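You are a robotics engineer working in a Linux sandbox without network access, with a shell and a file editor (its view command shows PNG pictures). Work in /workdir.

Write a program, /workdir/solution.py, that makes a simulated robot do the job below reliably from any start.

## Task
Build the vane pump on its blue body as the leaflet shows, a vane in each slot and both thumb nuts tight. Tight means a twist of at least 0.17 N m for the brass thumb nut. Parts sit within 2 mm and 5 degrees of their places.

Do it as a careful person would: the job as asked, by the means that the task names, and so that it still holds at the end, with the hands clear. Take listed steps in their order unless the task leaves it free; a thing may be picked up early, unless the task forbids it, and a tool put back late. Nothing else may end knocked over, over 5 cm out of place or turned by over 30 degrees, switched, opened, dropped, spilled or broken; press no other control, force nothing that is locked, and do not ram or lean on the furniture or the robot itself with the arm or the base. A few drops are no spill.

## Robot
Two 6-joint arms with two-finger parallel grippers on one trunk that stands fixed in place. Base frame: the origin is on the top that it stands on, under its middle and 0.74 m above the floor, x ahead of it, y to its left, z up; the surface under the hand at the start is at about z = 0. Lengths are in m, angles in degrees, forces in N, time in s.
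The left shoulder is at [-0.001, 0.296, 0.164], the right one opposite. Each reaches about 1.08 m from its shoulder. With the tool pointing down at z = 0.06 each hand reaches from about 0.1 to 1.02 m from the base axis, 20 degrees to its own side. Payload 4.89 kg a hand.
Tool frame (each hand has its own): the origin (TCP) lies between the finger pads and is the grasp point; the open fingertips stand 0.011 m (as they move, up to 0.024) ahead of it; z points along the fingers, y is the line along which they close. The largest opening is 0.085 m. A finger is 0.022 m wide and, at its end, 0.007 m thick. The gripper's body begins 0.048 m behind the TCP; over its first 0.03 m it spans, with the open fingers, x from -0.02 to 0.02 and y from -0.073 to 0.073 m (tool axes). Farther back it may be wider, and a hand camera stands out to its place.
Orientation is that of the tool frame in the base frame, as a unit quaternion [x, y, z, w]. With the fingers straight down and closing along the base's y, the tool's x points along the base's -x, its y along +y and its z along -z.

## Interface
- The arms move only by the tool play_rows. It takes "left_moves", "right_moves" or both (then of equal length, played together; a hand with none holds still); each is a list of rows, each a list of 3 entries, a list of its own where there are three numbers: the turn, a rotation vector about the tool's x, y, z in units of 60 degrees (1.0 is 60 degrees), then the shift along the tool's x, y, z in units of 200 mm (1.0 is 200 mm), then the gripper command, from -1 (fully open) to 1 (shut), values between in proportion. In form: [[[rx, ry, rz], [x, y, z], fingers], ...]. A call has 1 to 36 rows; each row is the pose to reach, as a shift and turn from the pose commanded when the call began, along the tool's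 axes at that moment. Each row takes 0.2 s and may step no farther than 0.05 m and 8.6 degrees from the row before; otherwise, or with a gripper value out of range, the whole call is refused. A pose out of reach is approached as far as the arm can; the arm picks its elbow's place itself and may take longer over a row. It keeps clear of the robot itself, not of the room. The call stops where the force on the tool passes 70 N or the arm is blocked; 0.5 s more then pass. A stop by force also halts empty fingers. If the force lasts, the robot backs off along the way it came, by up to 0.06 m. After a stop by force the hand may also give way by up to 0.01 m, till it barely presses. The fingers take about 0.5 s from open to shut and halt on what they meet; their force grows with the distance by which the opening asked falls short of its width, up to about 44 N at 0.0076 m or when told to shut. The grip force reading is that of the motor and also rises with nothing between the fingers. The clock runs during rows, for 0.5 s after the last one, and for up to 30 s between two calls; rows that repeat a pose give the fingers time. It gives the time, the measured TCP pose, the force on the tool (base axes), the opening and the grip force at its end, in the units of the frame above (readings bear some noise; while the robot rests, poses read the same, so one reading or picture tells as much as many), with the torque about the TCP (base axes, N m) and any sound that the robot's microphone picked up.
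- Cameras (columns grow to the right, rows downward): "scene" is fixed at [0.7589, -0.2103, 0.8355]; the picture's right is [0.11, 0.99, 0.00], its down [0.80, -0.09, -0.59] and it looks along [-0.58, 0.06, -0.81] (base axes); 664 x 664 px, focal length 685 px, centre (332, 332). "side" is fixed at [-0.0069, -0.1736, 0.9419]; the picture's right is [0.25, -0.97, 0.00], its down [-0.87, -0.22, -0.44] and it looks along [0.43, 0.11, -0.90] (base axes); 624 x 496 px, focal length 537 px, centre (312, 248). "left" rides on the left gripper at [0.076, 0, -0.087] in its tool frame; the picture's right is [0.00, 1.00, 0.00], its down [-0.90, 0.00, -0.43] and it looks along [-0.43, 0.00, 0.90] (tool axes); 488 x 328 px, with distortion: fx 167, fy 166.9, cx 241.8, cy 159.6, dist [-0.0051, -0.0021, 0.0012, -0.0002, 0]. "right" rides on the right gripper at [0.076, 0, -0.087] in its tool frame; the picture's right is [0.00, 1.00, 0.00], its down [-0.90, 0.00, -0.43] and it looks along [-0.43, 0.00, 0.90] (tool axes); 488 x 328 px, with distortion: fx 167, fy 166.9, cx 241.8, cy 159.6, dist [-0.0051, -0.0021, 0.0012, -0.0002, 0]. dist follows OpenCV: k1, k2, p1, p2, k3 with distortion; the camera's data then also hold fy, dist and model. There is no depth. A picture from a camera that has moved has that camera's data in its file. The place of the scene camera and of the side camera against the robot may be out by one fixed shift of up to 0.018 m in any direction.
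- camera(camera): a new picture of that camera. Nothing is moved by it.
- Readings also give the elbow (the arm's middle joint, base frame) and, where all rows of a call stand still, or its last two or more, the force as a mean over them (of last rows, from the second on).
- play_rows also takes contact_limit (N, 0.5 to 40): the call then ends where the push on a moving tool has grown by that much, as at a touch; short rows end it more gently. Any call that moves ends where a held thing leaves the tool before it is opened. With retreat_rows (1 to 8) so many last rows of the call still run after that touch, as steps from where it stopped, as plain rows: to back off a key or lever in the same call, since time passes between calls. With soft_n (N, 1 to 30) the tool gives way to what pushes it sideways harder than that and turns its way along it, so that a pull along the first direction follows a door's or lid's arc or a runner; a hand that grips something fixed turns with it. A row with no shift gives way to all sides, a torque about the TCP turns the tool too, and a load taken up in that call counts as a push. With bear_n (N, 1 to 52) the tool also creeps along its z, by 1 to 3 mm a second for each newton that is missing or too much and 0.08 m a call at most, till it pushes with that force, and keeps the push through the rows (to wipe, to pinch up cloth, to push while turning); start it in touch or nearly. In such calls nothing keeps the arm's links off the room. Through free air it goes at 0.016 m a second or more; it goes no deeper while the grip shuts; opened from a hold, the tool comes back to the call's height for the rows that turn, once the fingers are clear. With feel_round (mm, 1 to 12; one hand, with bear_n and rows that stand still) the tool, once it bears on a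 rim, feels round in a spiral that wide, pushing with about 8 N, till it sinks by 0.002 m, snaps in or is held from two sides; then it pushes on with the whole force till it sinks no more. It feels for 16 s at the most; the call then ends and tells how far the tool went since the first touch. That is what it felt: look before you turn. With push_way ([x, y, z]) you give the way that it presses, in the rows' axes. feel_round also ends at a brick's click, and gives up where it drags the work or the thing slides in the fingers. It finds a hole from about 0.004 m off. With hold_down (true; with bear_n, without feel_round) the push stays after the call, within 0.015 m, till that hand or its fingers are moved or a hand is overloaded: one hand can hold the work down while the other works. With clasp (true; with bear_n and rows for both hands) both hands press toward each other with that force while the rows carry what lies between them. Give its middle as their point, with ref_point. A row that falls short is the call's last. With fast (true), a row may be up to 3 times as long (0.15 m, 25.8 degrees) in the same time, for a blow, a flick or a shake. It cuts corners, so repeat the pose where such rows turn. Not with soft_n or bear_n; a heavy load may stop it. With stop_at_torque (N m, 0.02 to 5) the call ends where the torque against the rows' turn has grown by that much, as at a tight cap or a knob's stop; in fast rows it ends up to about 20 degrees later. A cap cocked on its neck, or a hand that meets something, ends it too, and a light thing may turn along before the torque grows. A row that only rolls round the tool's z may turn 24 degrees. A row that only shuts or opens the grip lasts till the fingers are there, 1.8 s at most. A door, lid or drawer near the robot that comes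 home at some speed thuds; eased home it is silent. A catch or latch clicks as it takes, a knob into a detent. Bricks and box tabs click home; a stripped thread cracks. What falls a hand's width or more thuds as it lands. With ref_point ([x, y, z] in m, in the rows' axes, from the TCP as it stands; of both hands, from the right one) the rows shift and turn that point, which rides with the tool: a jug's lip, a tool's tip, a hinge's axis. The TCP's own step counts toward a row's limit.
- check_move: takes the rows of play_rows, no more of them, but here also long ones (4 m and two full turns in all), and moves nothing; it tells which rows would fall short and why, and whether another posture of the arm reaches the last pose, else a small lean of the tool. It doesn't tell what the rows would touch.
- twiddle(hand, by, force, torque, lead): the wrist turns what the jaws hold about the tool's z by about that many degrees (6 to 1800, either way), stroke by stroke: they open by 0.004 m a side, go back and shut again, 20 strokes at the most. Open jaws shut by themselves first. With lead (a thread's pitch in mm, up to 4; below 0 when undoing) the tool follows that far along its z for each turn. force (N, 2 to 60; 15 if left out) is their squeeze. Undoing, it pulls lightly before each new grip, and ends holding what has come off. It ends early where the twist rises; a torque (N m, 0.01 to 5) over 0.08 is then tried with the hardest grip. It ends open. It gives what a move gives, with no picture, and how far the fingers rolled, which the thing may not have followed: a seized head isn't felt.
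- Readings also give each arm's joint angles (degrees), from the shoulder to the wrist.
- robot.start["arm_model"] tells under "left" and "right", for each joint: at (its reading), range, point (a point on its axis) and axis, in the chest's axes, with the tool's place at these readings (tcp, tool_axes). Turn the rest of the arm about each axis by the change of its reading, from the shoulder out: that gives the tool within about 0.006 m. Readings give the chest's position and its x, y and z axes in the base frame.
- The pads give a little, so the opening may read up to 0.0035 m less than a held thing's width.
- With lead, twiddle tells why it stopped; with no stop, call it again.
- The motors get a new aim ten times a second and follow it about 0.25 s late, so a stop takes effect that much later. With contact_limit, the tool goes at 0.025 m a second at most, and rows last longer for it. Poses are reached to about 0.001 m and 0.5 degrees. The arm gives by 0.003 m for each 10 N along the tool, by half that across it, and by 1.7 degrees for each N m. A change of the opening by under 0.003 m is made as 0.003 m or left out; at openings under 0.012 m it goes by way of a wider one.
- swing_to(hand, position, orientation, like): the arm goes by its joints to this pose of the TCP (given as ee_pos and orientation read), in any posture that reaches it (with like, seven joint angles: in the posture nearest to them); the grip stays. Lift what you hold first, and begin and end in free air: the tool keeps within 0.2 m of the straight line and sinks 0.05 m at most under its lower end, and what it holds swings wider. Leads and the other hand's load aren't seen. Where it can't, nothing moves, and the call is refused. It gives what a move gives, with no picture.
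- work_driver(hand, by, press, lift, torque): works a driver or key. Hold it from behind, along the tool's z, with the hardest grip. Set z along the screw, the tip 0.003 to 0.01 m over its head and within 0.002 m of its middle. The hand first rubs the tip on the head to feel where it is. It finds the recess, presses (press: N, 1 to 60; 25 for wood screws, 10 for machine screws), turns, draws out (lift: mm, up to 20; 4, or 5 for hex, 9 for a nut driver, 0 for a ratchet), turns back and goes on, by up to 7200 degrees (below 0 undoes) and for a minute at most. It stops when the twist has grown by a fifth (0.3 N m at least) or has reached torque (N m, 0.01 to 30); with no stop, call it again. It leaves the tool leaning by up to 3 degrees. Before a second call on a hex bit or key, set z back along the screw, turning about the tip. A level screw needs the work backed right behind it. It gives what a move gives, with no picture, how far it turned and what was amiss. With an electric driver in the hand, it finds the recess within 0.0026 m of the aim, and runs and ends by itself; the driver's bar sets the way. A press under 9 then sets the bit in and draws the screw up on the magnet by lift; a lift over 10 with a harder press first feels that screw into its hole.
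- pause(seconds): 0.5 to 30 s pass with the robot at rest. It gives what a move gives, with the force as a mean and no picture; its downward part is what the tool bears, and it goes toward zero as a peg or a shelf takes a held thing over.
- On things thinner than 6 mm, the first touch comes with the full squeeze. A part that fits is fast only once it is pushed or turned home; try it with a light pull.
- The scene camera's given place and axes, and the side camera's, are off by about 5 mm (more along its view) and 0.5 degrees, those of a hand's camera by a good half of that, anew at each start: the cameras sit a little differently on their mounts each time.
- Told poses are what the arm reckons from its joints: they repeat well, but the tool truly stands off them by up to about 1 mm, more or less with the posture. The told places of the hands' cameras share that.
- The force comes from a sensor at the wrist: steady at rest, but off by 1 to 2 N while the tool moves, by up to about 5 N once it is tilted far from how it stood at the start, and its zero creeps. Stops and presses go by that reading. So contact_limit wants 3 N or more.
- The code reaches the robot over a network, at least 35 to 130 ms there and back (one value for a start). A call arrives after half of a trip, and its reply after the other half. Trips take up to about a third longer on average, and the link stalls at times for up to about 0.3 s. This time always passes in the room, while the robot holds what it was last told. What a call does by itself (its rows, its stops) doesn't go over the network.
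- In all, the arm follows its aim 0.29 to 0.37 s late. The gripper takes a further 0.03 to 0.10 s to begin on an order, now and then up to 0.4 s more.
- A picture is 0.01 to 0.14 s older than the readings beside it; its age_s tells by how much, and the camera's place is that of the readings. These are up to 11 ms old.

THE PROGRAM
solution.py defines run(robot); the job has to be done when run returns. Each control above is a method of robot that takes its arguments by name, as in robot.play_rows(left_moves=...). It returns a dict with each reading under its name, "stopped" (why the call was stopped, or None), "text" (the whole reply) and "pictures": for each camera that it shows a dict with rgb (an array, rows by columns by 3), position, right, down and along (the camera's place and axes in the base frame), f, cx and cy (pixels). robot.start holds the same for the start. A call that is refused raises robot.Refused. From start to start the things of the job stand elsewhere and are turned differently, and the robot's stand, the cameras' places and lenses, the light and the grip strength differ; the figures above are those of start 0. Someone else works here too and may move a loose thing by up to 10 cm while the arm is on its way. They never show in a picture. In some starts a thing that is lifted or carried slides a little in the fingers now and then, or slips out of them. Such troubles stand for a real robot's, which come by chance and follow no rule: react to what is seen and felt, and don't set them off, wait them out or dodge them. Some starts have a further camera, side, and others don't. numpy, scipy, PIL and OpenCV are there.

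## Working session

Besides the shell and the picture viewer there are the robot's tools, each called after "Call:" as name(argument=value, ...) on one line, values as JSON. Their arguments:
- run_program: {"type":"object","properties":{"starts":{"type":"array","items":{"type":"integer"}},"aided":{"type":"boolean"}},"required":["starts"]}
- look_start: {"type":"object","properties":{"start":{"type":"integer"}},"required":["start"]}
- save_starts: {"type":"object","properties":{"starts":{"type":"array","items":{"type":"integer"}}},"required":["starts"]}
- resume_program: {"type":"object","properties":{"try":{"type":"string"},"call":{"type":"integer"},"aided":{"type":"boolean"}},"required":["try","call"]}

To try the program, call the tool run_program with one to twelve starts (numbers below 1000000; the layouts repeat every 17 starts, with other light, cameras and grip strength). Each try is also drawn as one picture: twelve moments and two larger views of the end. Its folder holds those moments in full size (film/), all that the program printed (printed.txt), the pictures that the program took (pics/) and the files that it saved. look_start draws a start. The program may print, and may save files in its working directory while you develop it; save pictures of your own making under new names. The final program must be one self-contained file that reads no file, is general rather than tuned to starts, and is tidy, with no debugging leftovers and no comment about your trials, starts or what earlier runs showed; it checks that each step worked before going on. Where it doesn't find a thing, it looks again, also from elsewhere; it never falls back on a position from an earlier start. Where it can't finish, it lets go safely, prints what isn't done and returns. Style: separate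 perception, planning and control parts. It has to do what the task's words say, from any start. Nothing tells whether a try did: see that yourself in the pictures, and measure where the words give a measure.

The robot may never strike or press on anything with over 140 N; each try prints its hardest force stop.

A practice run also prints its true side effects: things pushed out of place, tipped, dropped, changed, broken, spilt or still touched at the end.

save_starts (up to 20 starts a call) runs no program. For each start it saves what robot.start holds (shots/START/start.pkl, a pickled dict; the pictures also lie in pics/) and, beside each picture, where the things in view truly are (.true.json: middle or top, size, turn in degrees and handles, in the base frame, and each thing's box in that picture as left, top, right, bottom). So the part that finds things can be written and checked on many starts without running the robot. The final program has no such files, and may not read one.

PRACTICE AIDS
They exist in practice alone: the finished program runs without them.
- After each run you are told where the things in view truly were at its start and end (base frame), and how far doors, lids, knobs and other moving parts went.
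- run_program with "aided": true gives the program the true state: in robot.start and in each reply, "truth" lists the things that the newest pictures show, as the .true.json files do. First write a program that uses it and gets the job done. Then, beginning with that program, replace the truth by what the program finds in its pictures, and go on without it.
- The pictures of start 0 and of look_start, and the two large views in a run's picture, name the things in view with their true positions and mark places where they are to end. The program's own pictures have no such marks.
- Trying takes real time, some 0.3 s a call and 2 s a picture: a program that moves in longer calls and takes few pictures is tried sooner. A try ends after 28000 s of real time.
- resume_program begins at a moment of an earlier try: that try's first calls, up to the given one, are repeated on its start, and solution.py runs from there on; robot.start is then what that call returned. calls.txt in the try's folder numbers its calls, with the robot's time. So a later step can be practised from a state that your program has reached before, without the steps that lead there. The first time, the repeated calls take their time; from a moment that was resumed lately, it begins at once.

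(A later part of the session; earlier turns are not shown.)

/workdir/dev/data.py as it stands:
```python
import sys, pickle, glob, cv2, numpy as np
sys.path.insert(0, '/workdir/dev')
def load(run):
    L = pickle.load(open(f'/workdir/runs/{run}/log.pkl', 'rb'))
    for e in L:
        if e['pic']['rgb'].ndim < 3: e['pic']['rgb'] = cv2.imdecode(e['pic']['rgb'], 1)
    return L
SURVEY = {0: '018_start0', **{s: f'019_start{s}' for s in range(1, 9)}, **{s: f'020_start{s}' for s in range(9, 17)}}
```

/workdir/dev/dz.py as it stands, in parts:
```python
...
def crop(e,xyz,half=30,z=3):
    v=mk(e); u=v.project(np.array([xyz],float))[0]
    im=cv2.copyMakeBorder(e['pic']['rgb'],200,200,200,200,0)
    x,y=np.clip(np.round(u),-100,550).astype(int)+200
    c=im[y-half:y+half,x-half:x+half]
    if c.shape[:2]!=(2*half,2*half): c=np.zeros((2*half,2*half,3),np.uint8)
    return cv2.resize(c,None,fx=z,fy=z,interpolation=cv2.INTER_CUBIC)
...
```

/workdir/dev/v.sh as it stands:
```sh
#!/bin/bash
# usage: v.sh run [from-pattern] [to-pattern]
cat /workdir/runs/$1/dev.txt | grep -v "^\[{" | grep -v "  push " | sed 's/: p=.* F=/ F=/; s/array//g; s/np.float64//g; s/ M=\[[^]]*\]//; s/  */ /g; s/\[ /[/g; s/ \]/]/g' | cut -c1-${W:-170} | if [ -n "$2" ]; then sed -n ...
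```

Call:
run_program(starts=[5,0,3,6,7,10,12,14], aided=true)

```text
start 5: the program ran to its end; ended at 9482 s after 4553 calls; force stops 0; side effects: none; picture: runs/031_start5/film.png
truly, at the start (base frame, m): pump dowel middle [0.287, -0.086, 0.029], turned -172.0 degrees; pump dowel middle [0.3, -0.181, 0.029], turned -172.0 degrees; hex drive shaft middle [0.294, -0.134, 0.053], turned -82.0 degrees; slotted rotor middle [0.182, 0.287, 0.013], turned -169.0 degrees; carbon vane middle [0.202, -0.098, 0.018], turned -82.0 degrees; carbon vane middle [0.209, -0.146, 0.018], turned -82.0 degrees; carbon vane middle [0.215, -0.193, 0.018], turned -82.0 degrees; carbon vane middle [0.239, -0.093, 0.018], turned -82.0 degrees; carbon vane middle [0.246, -0.14, 0.018], turned -82.0 degrees; carbon vane middle [0.253, -0.188, 0.018], turned -82.0 degrees; black cam ring middle [0.153, 0.033, 0.013], turned -119.0 degrees; pump cover middle [0.34, 0.249, 0.013], turned 109.0 degrees; brass thumb nut middle [0.384, 0.019, 0.011], turned -103.0 degrees; brass thumb nut middle [0.311, -0.268, 0.011], turned -124.0 degrees; vane pump leaflet middle [0.596, 0.079, 0.133], turned -92.0 degrees; bright steel gear middle [0.35, -0.34, 0.006], turned -91.0 degrees
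truly, at the end (base frame, m): pump dowel middle [0.333, 0.07, 0.05], turned -178.0 degrees; pump dowel middle [0.253, 0.029, 0.05], turned 180.0 degrees; hex drive shaft middle [0.303, -0.127, 0.053], turned -74.0 degrees; slotted rotor middle [0.179, 0.287, 0.013], turned -169.0 degrees; carbon vane middle [0.204, -0.098, 0.018], turned -82.0 degrees; carbon vane middle [0.211, -0.144, 0.018], turned -81.0 degrees; carbon vane middle [0.218, -0.192, 0.018], turned -82.0 degrees; carbon vane middle [0.241, -0.091, 0.018], turned -81.0 degrees; carbon vane middle [0.248, -0.138, 0.018], turned -82.0 degrees; carbon vane middle [0.255, -0.186, 0.018], turned -81.0 degrees; black cam ring middle [0.153, 0.033, 0.013], turned -119.0 degrees; pump cover middle [0.243, 0.276, 0.013], turned 108.0 degrees; brass thumb nut middle [0.384, 0.019, 0.011], turned -103.0 degrees; brass thumb nut middle [0.311, -0.268, 0.011], turned -124.0 degrees; change gear leaflet middle [0.617, -0.591, 0.133], turned -96.0 degrees; brown fiber gear middle [0.35, -0.43, 0.006], turned -88.0 degrees
dowel 1: injected drop.
shaft: injected drop.
solution.py:1581: UserWarning: Gimbal lock detected. Setting third angle to zero since it is not possible to uniquely determine all angles.
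  part.trust_hunch(SURE - 0.03 * count)
shaft: the shaft is out of reach.
shaft: the shaft is out of reach.
shaft: the shaft is out of reach.
shaft: the shaft isn't between the fingers.
shaft: the shaft is out of reach.
shaft: the shaft is out of reach.
shaft: the shaft is out of reach.
shaft: the shaft is out of reach.
shaft: the shaft is out of reach.
shaft: the shaft is out of reach.
shaft: the shaft is out of reach.
shaft: the shaft is out of reach.
shaft: the fingers met something beside the shaft.
shaft: the shaft is out of reach.
shaft: the right arm fell short of its aim.
shaft: the right arm was stopped in row 6 (left hand): the arm was blocked (upper arm on something outside); the commanded pose is now the measured one.
shaft: the fingers met something beside the shaft.
solution.py:1694: UserWarning: Gimbal lock detected. Setting third angle to zero since it is not possible to uniquely determine all angles.
  plan = self.first_possible(part, lambda hand: relocations(hand, kind, grips[hand], tilt, spots, things))
shaft: the fingers met something beside the shaft.
shaft: the shaft isn't between the fingers.
shaft: the fingers met something beside the shaft.
shaft: the fingers met something beside the shaft.
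shaft: the fingers met something beside the shaft.
shaft: the shaft isn't at its place.
Stopped: the shaft couldn't be fitted. Not done: shaft, cam ring, rotor, vane 1, vane 2, vane 3, vane 4, vane 5, vane 6, cover, thumb nut 1, thumb nut 2.

start 0: the program ran to its end; ended at 1855 s after 989 calls; force stops 0; side effects: none; picture: runs/031_start0/film.png
truly, at the start (base frame, m): pump dowel middle [0.374, -0.204, 0.029], turned 159.0 degrees; pump dowel middle [0.34, -0.293, 0.029], turned 159.0 degrees; hex drive shaft middle [0.357, -0.248, 0.053], turned -111.0 degrees; slotted rotor middle [0.313, 0.189, 0.013], turned 164.0 degrees; carbon vane middle [0.294, -0.173, 0.018], turned -111.0 degrees; carbon vane middle [0.277, -0.218, 0.018], turned -111.0 degrees; carbon vane middle [0.26, -0.263, 0.018], turned -111.0 degrees; carbon vane middle [0.329, -0.187, 0.018], turned -111.0 degrees; carbon vane middle [0.312, -0.231, 0.018], turned -111.0 degrees; carbon vane middle [0.295, -0.276, 0.018], turned -111.0 degrees; black cam ring middle [0.153, 0.052, 0.013], turned 166.0 degrees; pump cover middle [0.419, 0.072, 0.013], turned 28.0 degrees; brass thumb nut middle [0.299, 0.094, 0.011], turned -134.0 degrees; brass thumb nut middle [0.256, -0.362, 0.011], turned -28.0 degrees; vane pump leaflet middle [0.628, -0.084, 0.133], turned -89.0 degrees; bright steel gear middle [0.35, -0.44, 0.006], turned -91.0 degrees
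truly, at the end (base frame, m): pump dowel middle [0.333, -0.029, 0.05], turned -171.0 degrees; pump dowel middle [0.252, -0.071, 0.05], turned 150.0 degrees; hex drive shaft middle [0.158, 0.193, 0.048], turned -30.0 degrees; slotted rotor middle [0.313, 0.189, 0.013], turned 164.0 degrees; carbon vane middle [0.294, -0.173, 0.018], turned -111.0 degrees; carbon vane middle [0.277, -0.218, 0.018], turned -111.0 degrees; carbon vane middle [0.26, -0.263, 0.018], turned -111.0 degrees; carbon vane middle [0.329, -0.186, 0.018], turned -111.0 degrees; carbon vane middle [0.312, -0.231, 0.018], turned -111.0 degrees; carbon vane middle [0.295, -0.276, 0.018], turned -111.0 degrees; black cam ring middle [0.153, 0.052, 0.013], turned 166.0 degrees; pump cover middle [0.419, 0.072, 0.013], turned 28.0 degrees; brass thumb nut middle [0.299, 0.094, 0.011], turned -134.0 degrees; brass thumb nut middle [0.199, -0.393, 0.011], turned -29.0 degrees
dowel 1: injected drop.
shaft: injected drop.
solution.py:1581: UserWarning: Gimbal lock detected. Setting third angle to zero since it is not possible to uniquely determine all angles.
  part.trust_hunch(SURE - 0.03 * count)
solution.py:1694: UserWarning: Gimbal lock detected. Setting third angle to zero since it is not possible to uniquely determine all angles.
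  plan = self.first_possible(part, lambda hand: relocations(hand, kind, grips[hand], tilt, spots, things))
Stopped: the shaft couldn't be fitted. Not done: shaft, cam ring, rotor, vane 1, vane 2, vane 3, vane 4, vane 5, vane 6, cover, thumb nut 1, thumb nut 2.

start 3: the program ran to its end; ended at 1337 s after 795 calls; force stops 0; side effects: none; picture: runs/031_start3/film.png
truly, at the start (base frame, m): pump dowel middle [0.288, 0.358, 0.029], turned 157.0 degrees; pump dowel middle [0.251, 0.269, 0.029], turned 157.0 degrees; hex drive shaft middle [0.269, 0.314, 0.053], turned -113.0 degrees; slotted rotor middle [0.167, 0.891, 0.013], turned 115.0 degrees; carbon vane middle [0.209, 0.391, 0.018], turned -113.0 degrees; carbon vane middle [0.19, 0.347, 0.018], turned -113.0 degrees; carbon vane middle [0.172, 0.303, 0.018], turned -113.0 degrees; carbon vane middle [0.244, 0.377, 0.018], turned -113.0 degrees; carbon vane middle [0.225, 0.332, 0.018], turned -113.0 degrees; carbon vane middle [0.206, 0.288, 0.018], turned -113.0 degrees; black cam ring middle [0.05, 0.663, 0.013], turned 64.0 degrees; pump cover middle [0.376, 0.775, 0.013], turned -67.0 degrees; brass thumb nut middle [0.224, 0.653, 0.011], turned -42.0 degrees; brass thumb nut middle [0.374, 0.554, 0.011], turned -36.0 degrees; change gear leaflet middle [0.589, -0.085, 0.133], turned -90.0 degrees; brown fiber gear middle [0.35, 0.07, 0.006], turned -88.0 degrees
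truly, at the end (base frame, m): pump dowel middle [0.333, 0.57, 0.05], turned -177.0 degrees; pump dowel middle [0.253, 0.529, 0.05], turned 180.0 degrees; hex drive shaft middle [0.29, 0.555, 0.056], turned 31.0 degrees; slotted rotor middle [0.167, 0.891, 0.013], turned 115.0 degrees; carbon vane middle [0.209, 0.391, 0.018], turned -113.0 degrees; carbon vane middle [0.19, 0.347, 0.018], turned -113.0 degrees; carbon vane middle [0.171, 0.303, 0.018], turned -113.0 degrees; carbon vane middle [0.244, 0.376, 0.018], turned -113.0 degrees; carbon vane middle [0.225, 0.332, 0.018], turned -113.0 degrees; carbon vane middle [0.206, 0.288, 0.018], turned -113.0 degrees; black cam ring middle [0.061, 0.658, 0.013], turned 56.0 degrees; pump cover middle [0.376, 0.775, 0.013], turned -67.0 degrees; brass thumb nut middle [0.224, 0.653, 0.011], turned -42.0 degrees; brass thumb nut middle [0.374, 0.554, 0.011], turned -36.0 degrees; brown fiber gear middle [0.35, 0.07, 0.006], turned -88.0 degrees; bright steel gear middle [0.35, 0.16, 0.006], turned -91.0 degrees
dowel 1: injected drop.
shaft: injected drop.
solution.py:1581: UserWarning: Gimbal lock detected. Setting third angle to zero since it is not possible to uniquely determine all angles.
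  part.trust_hunch(SURE - 0.03 * count)
cam ring: injected drop.
Stopped: a cam ring wasn't found. Not done: cam ring, rotor, vane 1, vane 2, vane 3, vane 4, vane 5, vane 6, cover, thumb nut 1, thumb nut 2.

start 6: the program ran to its end; ended at 2138 s after 1140 calls; force stops 0; side effects: none; picture: runs/031_start6/film.png
truly, at the start (base frame, m): pump dowel middle [0.371, -0.113, 0.029], turned -148.0 degrees; pump dowel middle [0.421, -0.194, 0.029], turned -148.0 degrees; hex drive shaft middle [0.396, -0.154, 0.053], turned -58.0 degrees; slotted rotor middle [0.201, -0.026, 0.013], turned 66.0 degrees; carbon vane middle [0.298, -0.158, 0.018], turned -58.0 degrees; carbon vane middle [0.323, -0.199, 0.018], turned -58.0 degrees; carbon vane middle [0.348, -0.24, 0.018], turned -58.0 degrees; carbon vane middle [0.33, -0.138, 0.018], turned -58.0 degrees; carbon vane middle [0.355, -0.179, 0.018], turned -58.0 degrees; carbon vane middle [0.381, -0.22, 0.018], turned -58.0 degrees; black cam ring middle [0.284, 0.167, 0.013], turned -21.0 degrees; pump cover middle [0.267, 0.341, 0.013], turned 76.0 degrees; brass thumb nut middle [0.224, -0.197, 0.011], turned 51.0 degrees; brass thumb nut middle [0.069, -0.099, 0.011], turned 85.0 degrees; vane pump leaflet middle [0.588, 0.031, 0.133], turned -89.0 degrees; change gear leaflet middle [0.589, -0.635, 0.133], turned -90.0 degrees
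truly, at the end (base frame, m): pump dowel middle [0.333, 0.02, 0.05], turned -97.0 degrees; pump dowel middle [0.252, -0.022, 0.05], turned -60.0 degrees; hex drive shaft middle [0.159, 0.083, 0.048], turned 120.0 degrees; slotted rotor middle [0.201, -0.026, 0.013], turned 66.0 degrees; carbon vane middle [0.298, -0.159, 0.018], turned -59.0 degrees; carbon vane middle [0.323, -0.2, 0.018], turned -59.0 degrees; carbon vane middle [0.348, -0.241, 0.018], turned -59.0 degrees; carbon vane middle [0.331, -0.139, 0.018], turned -59.0 degrees; carbon vane middle [0.356, -0.18, 0.018], turned -59.0 degrees; carbon vane middle [0.381, -0.222, 0.018], turned -59.0 degrees; black cam ring middle [0.377, 0.19, 0.013], turned -20.0 degrees; pump cover middle [0.267, 0.341, 0.013], turned 76.0 degrees; brass thumb nut middle [0.224, -0.197, 0.011], turned 51.0 degrees; brass thumb nut middle [0.069, -0.099, 0.011], turned 85.0 degrees
dowel 1: injected drop.
shaft: injected drop.
solution.py:1573: UserWarning: Gimbal lock detected. Setting third angle to zero since it is not possible to uniquely determine all angles.
  part.trust_hunch(SURE)
shaft: the shaft isn't between the fingers.
Stopped: the shaft couldn't be fitted. Not done: shaft, cam ring, rotor, vane 1, vane 2, vane 3, vane 4, vane 5, vane 6, cover, thumb nut 1, thumb nut 2.

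start 7: the program ran to its end; ended at 2035 s after 1030 calls; force stops 0; side effects: none; picture: runs/031_start7/film.png
truly, at the start (base frame, m): pump dowel middle [0.353, -0.096, 0.029], turned 159.0 degrees; pump dowel middle [0.318, -0.185, 0.029], turned 159.0 degrees; hex drive shaft middle [0.335, -0.141, 0.053], turned -111.0 degrees; slotted rotor middle [0.187, 0.261, 0.013], turned -30.0 degrees; carbon vane middle [0.273, -0.064, 0.018], turned -111.0 degrees; carbon vane middle [0.255, -0.109, 0.018], turned -111.0 degrees; carbon vane middle [0.238, -0.154, 0.018], turned -111.0 degrees; carbon vane middle [0.308, -0.078, 0.018], turned -111.0 degrees; carbon vane middle [0.291, -0.123, 0.018], turned -111.0 degrees; carbon vane middle [0.273, -0.168, 0.018], turned -111.0 degrees; black cam ring middle [0.148, 0.051, 0.013], turned -179.0 degrees; pump cover middle [0.355, 0.273, 0.013], turned -94.0 degrees; brass thumb nut middle [0.382, 0.126, 0.011], turned -14.0 degrees; brass thumb nut middle [0.465, -0.028, 0.011], turned -91.0 degrees; vane pump leaflet middle [0.609, 0.064, 0.133], turned -89.0 degrees; bright steel gear middle [0.35, -0.34, 0.006], turned -91.0 degrees
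truly, at the end (base frame, m): pump dowel middle [0.333, 0.071, 0.05], turned 176.0 degrees; pump dowel middle [0.253, 0.029, 0.05], turned -180.0 degrees; hex drive shaft middle [0.29, 0.055, 0.056], turned -150.0 degrees; slotted rotor middle [0.29, 0.055, 0.053], turned -30.0 degrees; carbon vane middle [0.307, 0.065, 0.053], turned -149.0 degrees; carbon vane middle [0.273, 0.044, 0.053], turned -150.0 degrees; carbon vane middle [0.29, 0.075, 0.053], turned -90.0 degrees; carbon vane middle [0.272, 0.065, 0.053], turned -30.0 degrees; carbon vane middle [0.29, 0.035, 0.053], turned -89.0 degrees; carbon vane middle [0.308, 0.044, 0.053], turned 150.0 degrees; black cam ring middle [0.293, 0.055, 0.053], turned -90.0 degrees; pump cover middle [0.293, 0.055, 0.079], turned -90.0 degrees; brass thumb nut middle [0.306, 0.012, 0.086], turned 8.0 degrees; brass thumb nut middle [0.274, 0.098, 0.086], turned -44.0 degrees; vane holder middle [0.298, -0.126, 0.007], turned -112.0 degrees; vane pump leaflet middle [0.609, 0.064, 0.133], turned -89.0 degrees
dowel 1: injected drop.
shaft: injected drop.
solution.py:1573: UserWarning: Gimbal lock detected. Setting third angle to zero since it is not possible to uniquely determine all angles.
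  part.trust_hunch(SURE)
rotor: injected drop.
vane 1: injected drop.
vane 1: the vane isn't between the fingers.
vane 4: injected drop.
thumb nut 1: injected drop.
The pump is built and both thumb nuts are tight.

start 10: the program ran to its end; ended at 2531 s after 1352 calls; force stops 1, the hardest at 94 N; side effects: none; picture: runs/031_start10/film.png
truly, at the start (base frame, m): pump dowel middle [0.214, -0.191, 0.029], turned -154.0 degrees; pump dowel middle [0.256, -0.278, 0.029], turned -154.0 degrees; hex drive shaft middle [0.235, -0.234, 0.053], turned -64.0 degrees; slotted rotor middle [0.377, -0.002, 0.013], turned -155.0 degrees; carbon vane middle [0.137, -0.228, 0.018], turned -64.0 degrees; carbon vane middle [0.158, -0.272, 0.018], turned -64.0 degrees; carbon vane middle [0.178, -0.315, 0.018], turned -64.0 degrees; carbon vane middle [0.171, -0.212, 0.018], turned -64.0 degrees; carbon vane middle [0.192, -0.255, 0.018], turned -64.0 degrees; carbon vane middle [0.213, -0.298, 0.018], turned -64.0 degrees; black cam ring middle [0.18, 0.117, 0.013], turned 64.0 degrees; pump cover middle [0.355, 0.245, 0.013], turned 94.0 degrees; brass thumb nut middle [0.388, -0.151, 0.011], turned -51.0 degrees; brass thumb nut middle [0.329, -0.116, 0.011], turned 126.0 degrees; red spacing collar middle [0.255, -0.845, 0.006], turned -50.0 degrees; change gear leaflet middle [0.539, -0.685, 0.133], turned -90.0 degrees
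truly, at the end (base frame, m): pump dowel middle [0.203, -0.071, 0.05], turned -155.0 degrees; pump dowel middle [0.283, -0.03, 0.05], turned -90.0 degrees; hex drive shaft middle [0.24, -0.045, 0.056], turned -30.0 degrees; slotted rotor middle [0.24, -0.045, 0.053], turned -90.0 degrees; carbon vane middle [0.258, -0.035, 0.053], turned 31.0 degrees; carbon vane middle [0.222, -0.035, 0.053], turned 152.0 degrees; carbon vane middle [0.222, -0.056, 0.053], turned 28.0 degrees; carbon vane middle [0.24, -0.025, 0.053], turned 90.0 degrees; carbon vane middle [0.24, -0.065, 0.053], turned -90.0 degrees; carbon vane middle [0.258, -0.055, 0.053], turned -29.0 degrees; black cam ring middle [0.243, -0.045, 0.053], turned -90.0 degrees; pump cover middle [0.243, -0.045, 0.079], turned -90.0 degrees; brass thumb nut middle [0.256, -0.088, 0.086], turned -23.0 degrees; brass thumb nut middle [0.224, -0.002, 0.086], turned -130.0 degrees; vane holder middle [0.205, -0.248, 0.007], turned -63.0 degrees; vane pump leaflet middle [0.563, 0.074, 0.133], turned -88.0 degrees
dowel 1: injected drop.
shaft: injected drop.
rotor: injected drop.
vane 1: injected drop.
vane 4: injected drop.
vane 4: the part slipped from the fingers.
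vane 6: the vane is stuck.
cover: the part slipped from the fingers.
thumb nut 1: the part slipped from the fingers.
thumb nut 1: the part slipped from the fingers.
thumb nut 1: injected drop.
The pump is built and both thumb nuts are tight.

start 12: the program ran to its end; ended at 2592 s after 1513 calls; force stops 0; side effects: none; picture: runs/031_start12/film.png
truly, at the start (base frame, m): pump dowel middle [0.214, -0.06, 0.029], turned -178.0 degrees; hex drive shaft middle [0.216, -0.108, 0.053], turned -88.0 degrees; slotted rotor middle [0.375, 0.147, 0.013], turned -158.0 degrees; carbon vane middle [0.128, -0.063, 0.018], turned -88.0 degrees; carbon vane middle [0.13, -0.111, 0.018], turned -88.0 degrees; carbon vane middle [0.132, -0.159, 0.018], turned -88.0 degrees; carbon vane middle [0.166, -0.062, 0.018], turned -88.0 degrees; carbon vane middle [0.168, -0.11, 0.018], turned -88.0 degrees; carbon vane middle [0.17, -0.158, 0.018], turned -88.0 degrees; black cam ring middle [0.3, 0.321, 0.013], turned 160.0 degrees; pump cover middle [0.126, 0.11, 0.013], turned -177.0 degrees; brass thumb nut middle [0.338, -0.141, 0.011], turned 41.0 degrees; brass thumb nut middle [0.401, -0.222, 0.011], turned -46.0 degrees; vane pump leaflet middle [0.591, -0.065, 0.133], turned -98.0 degrees; bright steel gear middle [0.35, -0.34, 0.006], turned -91.0 degrees; brown fiber gear middle [0.35, -0.43, 0.006], turned -88.0 degrees
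truly, at the end (base frame, m): pump dowel middle [0.333, 0.071, 0.05], turned 179.0 degrees; pump dowel middle [0.252, 0.028, 0.05], turned 176.0 degrees; hex drive shaft middle [0.16, 0.293, 0.048], turned 116.0 degrees; slotted rotor middle [0.375, 0.147, 0.013], turned -158.0 degrees; carbon vane middle [0.13, -0.064, 0.018], turned -88.0 degrees; carbon vane middle [0.132, -0.112, 0.018], turned -88.0 degrees; carbon vane middle [0.133, -0.16, 0.018], turned -88.0 degrees; carbon vane middle [0.168, -0.062, 0.018], turned -88.0 degrees; carbon vane middle [0.17, -0.11, 0.018], turned -88.0 degrees; carbon vane middle [0.171, -0.158, 0.018], turned -88.0 degrees; black cam ring middle [0.3, 0.321, 0.013], turned 160.0 degrees; pump cover middle [0.125, 0.109, 0.013], turned -178.0 degrees; brass thumb nut middle [0.338, -0.141, 0.011], turned 41.0 degrees; brass thumb nut middle [0.401, -0.222, 0.011], turned -46.0 degrees
dowel 1: injected drop.
shaft: the part slipped from the fingers.
shaft: injected drop.
solution.py:1581: UserWarning: Gimbal lock detected. Setting third angle to zero since it is not possible to uniquely determine all angles.
  part.trust_hunch(SURE - 0.03 * count)
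shaft: the part slipped from the fingers.
shaft: the part slipped from the fingers.
solution.py:1694: UserWarning: Gimbal lock detected. Setting third angle to zero since it is not possible to uniquely determine all angles.
  plan = self.first_possible(part, lambda hand: relocations(hand, kind, grips[hand], tilt, spots, things))
shaft: the shaft isn't between the fingers.
Stopped: the shaft couldn't be fitted. Not done: shaft, cam ring, rotor, vane 1, vane 2, vane 3, vane 4, vane 5, vane 6, cover, thumb nut 1, thumb nut 2.

start 14: the program ran to its end; ended at 6901 s after 3323 calls; force stops 0; side effects: none; picture: runs/031_start14/film.png
truly, at the start (base frame, m): pump dowel middle [0.251, -0.205, 0.029], turned -160.0 degrees; pump dowel middle [0.285, -0.295, 0.029], turned -160.0 degrees; hex drive shaft middle [0.268, -0.25, 0.053], turned -70.0 degrees; slotted rotor middle [0.085, 0.27, 0.013], turned -143.0 degrees; carbon vane middle [0.17, -0.235, 0.018], turned -70.0 degrees; carbon vane middle [0.187, -0.28, 0.018], turned -70.0 degrees; carbon vane middle [0.204, -0.325, 0.018], turned -70.0 degrees; carbon vane middle [0.206, -0.222, 0.018], turned -70.0 degrees; carbon vane middle [0.223, -0.267, 0.018], turned -70.0 degrees; carbon vane middle [0.24, -0.312, 0.018], turned -70.0 degrees; black cam ring middle [0.367, 0.307, 0.013], turned -48.0 degrees; pump cover middle [0.2, 0.105, 0.013], turned 103.0 degrees; brass thumb nut middle [0.174, -0.104, 0.011], turned 20.0 degrees; brass thumb nut middle [0.384, -0.302, 0.011], turned -62.0 degrees; vane pump leaflet middle [0.564, -0.012, 0.133], turned -75.0 degrees; change gear leaflet middle [0.589, -0.685, 0.133], turned -90.0 degrees
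truly, at the end (base frame, m): pump dowel middle [0.252, -0.071, 0.05], turned -166.0 degrees; pump dowel middle [0.333, -0.029, 0.05], turned -90.0 degrees; hex drive shaft middle [0.359, 0.115, 0.048], turned 60.0 degrees; slotted rotor middle [0.085, 0.27, 0.013], turned -143.0 degrees; carbon vane middle [0.265, -0.22, 0.018], turned -51.0 degrees; carbon vane middle [0.295, -0.257, 0.018], turned -51.0 degrees; carbon vane middle [0.325, -0.295, 0.018], turned -51.0 degrees; carbon vane middle [0.294, -0.195, 0.018], turned -52.0 degrees; carbon vane middle [0.325, -0.233, 0.018], turned -51.0 degrees; carbon vane middle [0.355, -0.271, 0.018], turned -51.0 degrees; black cam ring middle [0.367, 0.307, 0.013], turned -48.0 degrees; pump cover middle [0.2, 0.105, 0.013], turned 103.0 degrees; brass thumb nut middle [0.174, -0.104, 0.011], turned 20.0 degrees; brass thumb nut middle [0.384, -0.302, 0.011], turned -62.0 degrees; vane pump leaflet middle [0.612, 0.021, 0.133], turned -66.0 degrees
dowel 1: injected drop.
solution.py:1581: UserWarning: Gimbal lock detected. Setting third angle to zero since it is not possible to uniquely determine all angles.
  part.trust_hunch(SURE - 0.03 * count)
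solution.py:1694: UserWarning: Gimbal lock detected. Setting third angle to zero since it is not possible to uniquely determine all angles.
  plan = self.first_possible(part, lambda hand: relocations(hand, kind, grips[hand], tilt, spots, things))
shaft: the fingers met something beside the shaft.
shaft: the fingers met something beside the shaft.
shaft: the fingers met something beside the shaft.
shaft: the fingers met something beside the shaft.
shaft: the fingers met something beside the shaft.
shaft: the fingers met something beside the shaft.
shaft: the fingers met something beside the shaft.
shaft: the fingers met something beside the shaft.
shaft: the fingers met something beside the shaft.
shaft: the left arm fell short of its aim.
shaft: the left arm fell behind on its way.
shaft: the left arm fell behind on its way.
shaft: the left arm fell behind on its way.
shaft: the fingers met something beside the shaft.
shaft: the shaft isn't between the fingers.
shaft: the shaft isn't between the fingers.
shaft: the part slipped from the fingers.
Stopped: the shaft couldn't be fitted. Not done: shaft, cam ring, rotor, vane 1, vane 2, vane 3, vane 4, vane 5, vane 6, cover, thumb nut 1, thumb nut 2.
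```

```bash
cd /workdir/dev && W=230 ./v.sh 031_start0 "== shaft" | grep -v "check \|slot \|holder" | head -90
```

```text
== shaft 
 plan right grasp [0. 0. 100.5] [120. -0. 0.] w 12.0 goal [290.58 -45.51 8.] [-90.1 0. 0.] drop 0 leans 0 0
 located 44 [320.23 -234.62 0.] [-110.91 0. 0.] 0.73 447 T d=[-0.6 0.9 0.] yaw=-0 tilt=0
 409.0 r shut F=[-0.7 -0.3 0.2] w=12.0 g=44.3 
 in hand 45 T d=[-0.5 0.3 -0.1] yaw=-0 tilt=0
DROPPED shaft 0.16
 416.6 r TROUBLE injected drop F=[-0.3 -0.5 -0.3] w=0.0 g=35.5 
== shaft recover
 419.5 r opened F=[-0.3 -0.6 -0.5] w=28.0 g=0.1 
 stock [337. -217.] [46, 47, 48]
 last shaft [357. -248.] 0.03 152
 fits shaft [46, 47, 48] [([343, -342, 8], 90, 0.43, 191), ([323, -348, 8], 90, 0.41, 191), ([342, -341, 9], 88, 0.39, 189), ([357, -340, 8], 90, 0.37, 187)] T [([340, -339, 7], 90)]
 fits shaft [49, 50, 51] [([343, -339, 9], 86, 0.36, 271), ([342, -339, 8], 90, 0.33, 275), ([323, -343, 13], 84, 0.31, 273), ([322, -343, 8], 90, 0.24, 269)] T [([340, -339, 7], 90)]
 fits shaft [52, 53, 54] [([342, -341, 8], 90, 0.39, 265), ([342, -340, 10], 88, 0.37, 263), ([361, -336, 8], 90, 0.29, 268), ([363, -335, 10], 85, 0.24, 269)] T [([340, -339, 7], 90)]
 stock [337. -217.] [55, 56, 57]
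 last shaft [357. -248.] 0.03 152
 fits shaft [55, 56, 57] [([341, -342, 8], 90, 0.43, 184), ([323, -348, 8], 90, 0.41, 191), ([323, -347, 9], 86, 0.37, 188), ([342, -340, 10], 87, 0.37, 194)] T [([340, -339, 7], 90)]
 fits shaft [58, 59, 60] [([343, -339, 10], 87, 0.35, 271), ([343, -339, 8], 90, 0.33, 271), ([323, -343, 13], 84, 0.32, 271), ([357, -335, 8], 90, 0.25, 271)] T [([340, -339, 7], 90)]
 fits shaft [61, 62, 63] [([341, -341, 8], 90, 0.4, 264), ([341, -340, 10], 88, 0.38, 264), ([362, -336, 8], 90, 0.28, 268), ([377, -329, 8], 90, 0.17, 274)] T [([340, -339, 7], 90)]
 stock [430. -196.] [64, 65, 66]
 last shaft [358. -249.] 0.02 203
 fits shaft [64, 65, 66] [([343, -342, 8], 90, 0.53, 271), ([533, -214, 48], 0, 0.21, 265), ([569, -155, 50], 175, 0.21, 169), ([552, -162, 48], 180, 0.2, 215)] T [([340, -339, 7], 90)]
 fits shaft [67, 68, 69] [([343, -339, 9], 87, 0.34, 272), ([323, -343, 13], 84, 0.34, 271), ([343, -340, 8], 90, 0.32, 275), ([323, -343, 8], 90, 0.26, 269)] T [([340, -339, 7], 90)]
 stock [290. -346.] [70, 71, 72]
 last shaft [358. -247.] 0.03 237
 fits shaft [70, 71, 72] [([342, -340, 8], 90, 0.45, 281), ([351, -337, 13], 84, 0.4, 281), ([326, -343, 8], 90, 0.37, 281), ([357, -337, 8], 90, 0.34, 278)] T [([340, -339, 7], 90)]
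 fits shaft [73, 74, 75] [([343, -339, 9], 86, 0.38, 271), ([323, -343, 12], 83, 0.35, 271), ([323, -343, 13], 84, 0.34, 270), ([343, -339, 8], 90, 0.34, 275)] T [([340, -339, 7], 90)]
 stock [430. -346.] [76, 77, 78]
 last shaft [357. -248.] 0.03 250
 fits shaft [76, 77, 78] [([341, -340, 8], 90, 0.55, 279), ([327, -342, 8], 90, 0.43, 282), ([537, -210, 48], 180, 0.23, 146), ([584, -292, 8], 90, 0.23, 194)] T [([340, -339, 7], 90)]
 fits shaft [79, 80, 81] [([343, -338, 14], 98, 0.35, 275), ([342, -339, 8], 90, 0.34, 271), ([323, -343, 11], 84, 0.3, 270), ([323, -343, 8], 90, 0.26, 271)] T [([340, -339, 7], 90)]
 stock [290. -46.] [82, 83, 84]
 last shaft [359. -251.] 0.02 82
 fits shaft [82, 83, 84] [([283, -38, 48], 90, 0.2, 277), ([275, -62, 88], 0, 0.16, 146), ([252, -22, 55], 180, 0.14, 116), ([277, -60, 88], 180, 0.13, 120)] T [([340, -339, 7], 90)]
 => [294.92 -352.46 7.5] [14.2 90. 0.] 0.4 T d=[-1.5 1.7 -0.5] yaw=29 tilt=90
 pinches {'left': 29, 'right': 21} spots 4
 plan right grasp [-19.49 0. 14.] [0. -90. 0.] w 13.2 goal [176. 152.92 7.5] [60. 90. 0.] drop 0.0 leans 0 0
 810.3 r shut F=[-0.5 -0.3 -0.6] w=12.0 g=43.6 
 829.4 r set down [0.42 0.01 0.24] [-0.31 -0.08 0.25] F=[-0.3 0.2 0.1] w=11.5 g=43.9 
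 830.6 r opened F=[-0.4 -0.4 -0.1] w=29.7 g=0.0 
 stock [200. 194.] [85, 86, 87]
== shaft 
 pinches {'left': 59, 'right': 31} spots 4
 plan right grasp [-18.03 0. 57.71] [-0. -35. 0.] w 16.5 goal [160. 194.49 0.] [90. 0. 0.] drop 0.0 leans 55 35
 863.4 r shut F=[-1.9 -0.1 -0.9] w=17.1 g=43.3 
 880.0 r set down [0.01 1.05 0.3] [0.05 -0.23 0.15] F=[1. 0.2 0.7] w=17.1 g=44.1 
 881.1 r opened F=[0.9 -0.3 0.] w=33.3 g=0.0 
 stock [160. 194.] [88, 89, 90]
== shaft 
 plan right grasp [0. 0. 100.5] [-30. 0. -0.] w 12.0 goal [290.58 -45.51 8.] [89.9 0. 0.] drop 0 leans 0 0
 located 91 [158.62 195.09 0.] [90.03 0. 0.] 0.55 70 T d=[-0.6 -0.1 0.] yaw=-0 tilt=180
 907.4 r shut F=[0.1 -0.1 0.6] w=13.7 g=44.4 
 908.5 r opened F=[0. 0.1 0.1] w=27.7 g=0.2 
== shaft 
 pinches {'left': 171, 'right': 229} spots 4
 plan right grasp [-0. -0. 27.56] [-150. 0. 180.] w 16.5 goal [160. 194.49 96.] [-90. 0. -180.] drop 0.0 leans 0 0
 921.9 r shut F=[-0.2 -0.5 0.8] w=14.8 g=43.2 
 938.2 r set down [-0.26 -0.06 -0.11] [0.25 -0.06 0.1] F=[-0.2 0. 0.5] w=14.8 g=43.3 
 939.4 r opened F=[-0.3 -0.1 0.2] w=32.8 g=0.0 
 stock [160. 194.] [92, 93, 94]
== shaft 
 pinches {'left': 171, 'right': 229} spots 4
 plan right grasp [-0. -0. 27.56] [-150. 0. 180.] w 16.5 goal [160. 194.49 96.] [-90. 0. -180.] drop 0.0 leans 0 0
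 969.4 r shut F=[-0.4 -0.2 0.8] w=14.8 g=43.7 
 985.8 r set down [0.2 -0.39 0.08] [-0.1 -0.21 0.14] F=[-0.6 0.2 -0.1] w=14.8 g=44.3 
 986.9 r opened F=[-0.5 -0.1 -0.2] w=32.8 g=0.0 
 stock [160. 194.] [95, 96, 97]
== shaft 
 pinches {'left': 171, 'right': 229} spots 4
 plan right grasp [-0. -0. 27.56] [-150. 0. 180.] w 16.5 goal [160. 194.49 96.] [-90. 0. -180.] drop 0.0 leans 0 0
 1016.8 r shut F=[-0.1 -0.3 0.2] w=14.8 g=43.8 
 1033.2 r set down [0.6 0.35 -0.31] [-0.26 -0.11 0.2] F=[-0.3 -0.3 -0.1] w=14.8 g=44.5 
 1034.3 r opened F=[-0.3 0. -0.4] w=32.8 g=0.1 
 stock [160. 194.] [98, 99, 100]
== shaft 
 pinches {'left': 171, 'right': 229} spots 4
 plan right grasp [-0. -0. 27.56] [-150. 0. 180.] w 16.5 goal [160. 194.49 96.] [-90. 0. -180.] drop 0.0 leans 0 0
 1064.4 r shut F=[-0.5 0. 0.4] w=14.8 g=44.1 
 1080.8 r set down [0.12 0.1 -0.22] [0.1 -0.21 0.14] F=[-0.3 -0.4 0.] w=14.8 g=44.0 
 1081.9 r opened F=[-0.4 0. -0.2] w=32.8 g=0.0 
 stock [160. 194.] [101, 102, 103]
== shaft 
 pinches {'left': 171, 'right': 229} spots 4
 plan right grasp [-0. -0. 27.56] [-150. 0. 180.] w 16.5 goal [160. 194.49 96.] [-90. 0. -180.] drop 0.0 leans 0 0
 1111.7 r shut F=[-0.4 -0.4 -0.4] w=14.8 g=43.4 
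 1128.1 r set down [0.2 0.38 -0.28] [0.15 -0.21 0.14] F=[-0.2 0.6 0.] w=14.8 g=44.5 
 1129.3 r opened F=[-0.4 -0.2 0.] w=32.8 g=0.0 
 stock [160. 194.] [104, 105, 106]
== shaft 
 pinches {'left': 171, 'right': 229} spots 4
```

```bash
cd /workdir/dev && cat > t15.py <<'EOF'
from dz import *
L=load('031_start0')
rows=[np.hstack([crop(L[i],(340,-339,7),h,z) for i in idx]) for idx,h,z in [((46,47,48,76),50,3),((49,50,51,52),75,2),((85,86,87,88),50,3)][:2]]
rows.append(np.hstack([crop(L[i],(200,194,7),50,3) for i in (85,86,87)]+[crop(L[91],(160,194,50),50,3)]))
cv2.imwrite('/tmp/a.png',np.vstack(rows)[...,::-1])
EOF
python t15.py; for s in 6 12; do W=200 ./v.sh 031_start$s "== shaft" | grep -v "check \|slot \|holder\|opened\|stock\|last \|fits" | head -42; echo; done
```

```text
== shaft 
 plan right grasp [0. 0. 100.5] [60. -0. 0.] w 12.0 goal [290.54 5.31 8.] [-30.08 0. 0.] drop 0 leans 0 0
 located 41 [361.98 -174.06 0.] [-58.31 0. 0.] 0.71 420 T d=[-0. -1. 0.] yaw=0 tilt=0
 374.7 r shut F=[-0.3 -1.1 1.3] w=11.8 g=34.0 
 in hand 42 T d=[-0. -0.7 0.3] yaw=0 tilt=0
DROPPED shaft 0.43
 383.1 r TROUBLE injected drop F=[-0.7 -1.4 -0.1] w=0.0 g=27.0 
== shaft recover
 => [440.51 -38.1 7.5] [-155.13 90. 0.] 0.59 T d=[-1. 1.3 -0.5] yaw=-29 tilt=90
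 pinches {'left': 17, 'right': 9} spots 6
 plan right grasp [-21.33 0. 49.01] [180. 55. 0.] w 16.5 goal [160. 85.31 0.] [-120. 0. 0.] drop 0.0 leans 35 55
 505.9 r shut F=[-2.7 -1.4 0.4] w=17.0 g=33.6 
 522.6 r set down [-0.09 0.09 1.2] [-0.22 0.03 0.01] F=[2.7 -2.6 0.4] w=17.0 g=33.8 
== shaft 
 plan right grasp [0. 0. 100.5] [180. -0. 0.] w 12.0 goal [290.54 5.31 8.] [-150.08 0. 0.] drop 0 leans 0 0
 located 58 [160.19 85.16 0.] [-119.92 0. 0.] 0.55 71 T d=[-1.2 -0.2 0.] yaw=-0 tilt=180
 551.5 r shut F=[0.1 -1.2 0.9] w=14.1 g=34.0 
 551.5 r TROUBLE the shaft isn't between the fingers F=[0.1 -1.2 0.9] w=14.1 g=34.0 
== shaft recover
 => [376.89 187.76 0.] [-20.58 0. 0.] 0.74 T d=[-0.9 -0.3 0.] yaw=1 tilt=0
 => [160.01 84.5 95.89] [-179.43 -0.14 179.54] 0.39 T d=[-0.9 0.1 0.1] yaw=-1 tilt=180
 pinches {'left': 173, 'right': 194} spots 8
 plan right grasp [-0.05 0.08 27.56] [120. -0.33 180.] w 16.5 goal [160. 85.31 96.] [180. 0. 180.] drop 0.0 leans 0 0
 961.2 r shut F=[0.3 -0.9 0.9] w=17.0 g=34.1 
 977.5 r set down [-0.1 -0.1 0.05] [-0. 0.07 -0.02] F=[0. -0.7 0.] w=17.0 g=34.1 
== shaft 
 pinches {'left': 175, 'right': 194} spots 8
 plan right grasp [-0. 0. 27.56] [120. 0. 180.] w 16.5 goal [160. 85.31 96.] [180. 0. 180.] drop 0.0 leans 0 0
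 1008.2 r shut F=[0. -1.1 1.2] w=17.0 g=34.2 
 1024.5 r set down [0.3 -0.4 -0.34] [0.15 -0.21 0.14] F=[0.6 -1.1 0.9] w=17.0 g=34.4 
== shaft 
 pinches {'left': 175, 'right': 194} spots 8
 plan right grasp [-0. 0. 27.56] [120. 0. 180.] w 16.5 goal [160. 85.31 96.] [180. 0. 180.] drop 0.0 leans 0 0
 1055.3 r shut F=[-0.5 -1. 1.2] w=17.0 g=33.8 
 1070.4 r set down [-0.33 0.52 -0.41] [0.1 -0.17 0.3] F=[0. -0.9 0.8] w=17.0 g=34.2 
== shaft 
 pinches {'left': 175, 'right': 194} spots 8
 plan right grasp [-0. 0. 27.56] [120. 0. 180.] w 16.5 goal [160. 85.31 96.] [180. 0. 180.] drop 0.0 leans 0 0
 1100.9 r shut F=[0. -0.3 1.] w=17.0 g=33.9 
 1117.2 r set down [0.29 0.11 -0.24] [-0. -0.26 -0.02] F=[0.3 -0.8 0.5] w=17.0 g=34.0 
== shaft 
 pinches {'left': 175, 'right': 194} spots 8

== shaft 
 plan right grasp [0. 0. 100.5] [120. -0. 0.] w 12.0 goal [289.75 56.01 8.] [-90. 0. 0.] drop 0 leans 0 0
 located 41 [176.08 -108.6 0.] [-87.64 0. 0.] 0.72 420 T d=[-0. -1.1 0.] yaw=-0 tilt=0
 349.2 r shut F=[-0.4 0.1 0.4] w=12.2 g=38.9 
 in hand 42 T d=[0.1 -1.2 -0.1] yaw=-0 tilt=0
 351.8 r TROUBLE the part slipped from the fingers F=[0.2 0.5 -0.4] w=0.0 g=31.3 ['stopped in row 3 (right hand): the held thing left the tool; the commanded pose is now the measured one']
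== shaft recover
 plan right grasp [0. 0. 100.5] [120. -0. 0.] w 12.0 goal [289.75 56.01 8.] [-90. 0. 0.] drop 0 leans 0 0
 located 46 [176.14 -108.18 0.] [-87.48 0. 0.] 0.72 422 T d=[-0.1 -0.6 0.] yaw=1 tilt=0
 378.3 r shut F=[-0.4 0. 0.2] w=12.2 g=38.7 
 in hand 47 T d=[-0.5 -0.3 -0.3] yaw=2 tilt=0
DROPPED shaft 0.17
 385.9 r TROUBLE injected drop F=[0.2 -0.7 0.7] w=0.0 g=31.6 
== shaft recover
 => [248.1 -12.43 21.5] [-99.82 90. 0.] 0.46 T d=[-1.9 -0.3 -0.5] yaw=30 tilt=90
 pinches {'left': 55, 'right': 52} spots 5
 plan left grasp [-18.03 0. 57.71] [-0. -35. 0.] w 16.5 goal [200. 216.01 0.] [30. 0. 0.] drop 0.0 leans 55 35
 756.1 l shut F=[-2.4 -0.4 -0.4] w=17.1 g=38.9 
 777.3 l set down [0.6 -0.14 -1.41] [-0.06 -0.21 0.11] F=[-3. 1.4 1.] w=17.1 g=38.9 
== shaft 
 plan left grasp [0. 0. 100.5] [-60. -0. 0.] w 12.0 goal [290.18 54.71 8.] [30.23 0. 0.] drop 0 leans 0 0
 located 86 [201.1 216.89 0.] [30.09 0. 0.] 0.57 71 T d=[-0.1 1.1 0.] yaw=-6 tilt=180
 801.8 l shut F=[-0.6 0.4 -0.3] w=13.7 g=38.7 
== shaft 
 pinches {'left': 173, 'right': 229} spots 5
 plan left grasp [-0. -0. 27.56] [-120. 0. -180.] w 16.5 goal [200. 214.71 96.] [-150. 0. -180.] drop 0.0 leans 0 0
 816.0 l shut F=[-0.8 1. 0.3] w=17.1 g=38.5 
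 831.5 l set down [-0.15 -0.08 -0.28] [0.02 -0.08 -0.08] F=[-0.6 0.9 0.1] w=17.1 g=38.6 
== shaft 
 pinches {'left': 177, 'right': 229} spots 5
 plan left grasp [-0. -0. 27.56] [-120. 0. -180.] w 16.5 goal [200. 214.71 96.] [-150. 0. -180.] drop 0.0 leans 0 0
 861.7 l shut F=[-0.8 0.7 0.1] w=17.1 g=38.7 
 864.8 l TROUBLE the part slipped from the fingers F=[-0.5 0.6 -1.] w=0.0 g=31.1 ['stopped in row 5 (left hand): the held thing left the tool; the commanded pose is now the measured one']
== shaft recover
 => [200.21 215.2 96.] [-133.97 0. -180.] 0.47 T d=[-0.2 0.8 0.] yaw=-1 tilt=180
 pinches {'left': 183, 'right': 236} spots 5
 plan right grasp [-0. 0. 27.56] [150. 0. 180.] w 16.5 goal [200. 216.01 96.] [-150. 0. -180.] drop 0.0 leans 0 0
 1095.2 r shut F=[0.7 0.6 0.6] w=14.8 g=39.1 
 1110.6 r set down [-0.01 0.25 0.14] [-0.26 -0.11 0.] F=[-0.3 0.3 0.6] w=14.8 g=38.9 
== shaft 
 pinches {'left': 173, 'right': 229} spots 5
 plan right grasp [-0. 0. 27.56] [150. 0. 180.] w 16.5 goal [200. 216.01 96.] [-150. 0. -180.] drop 0.0 leans 0 0
```

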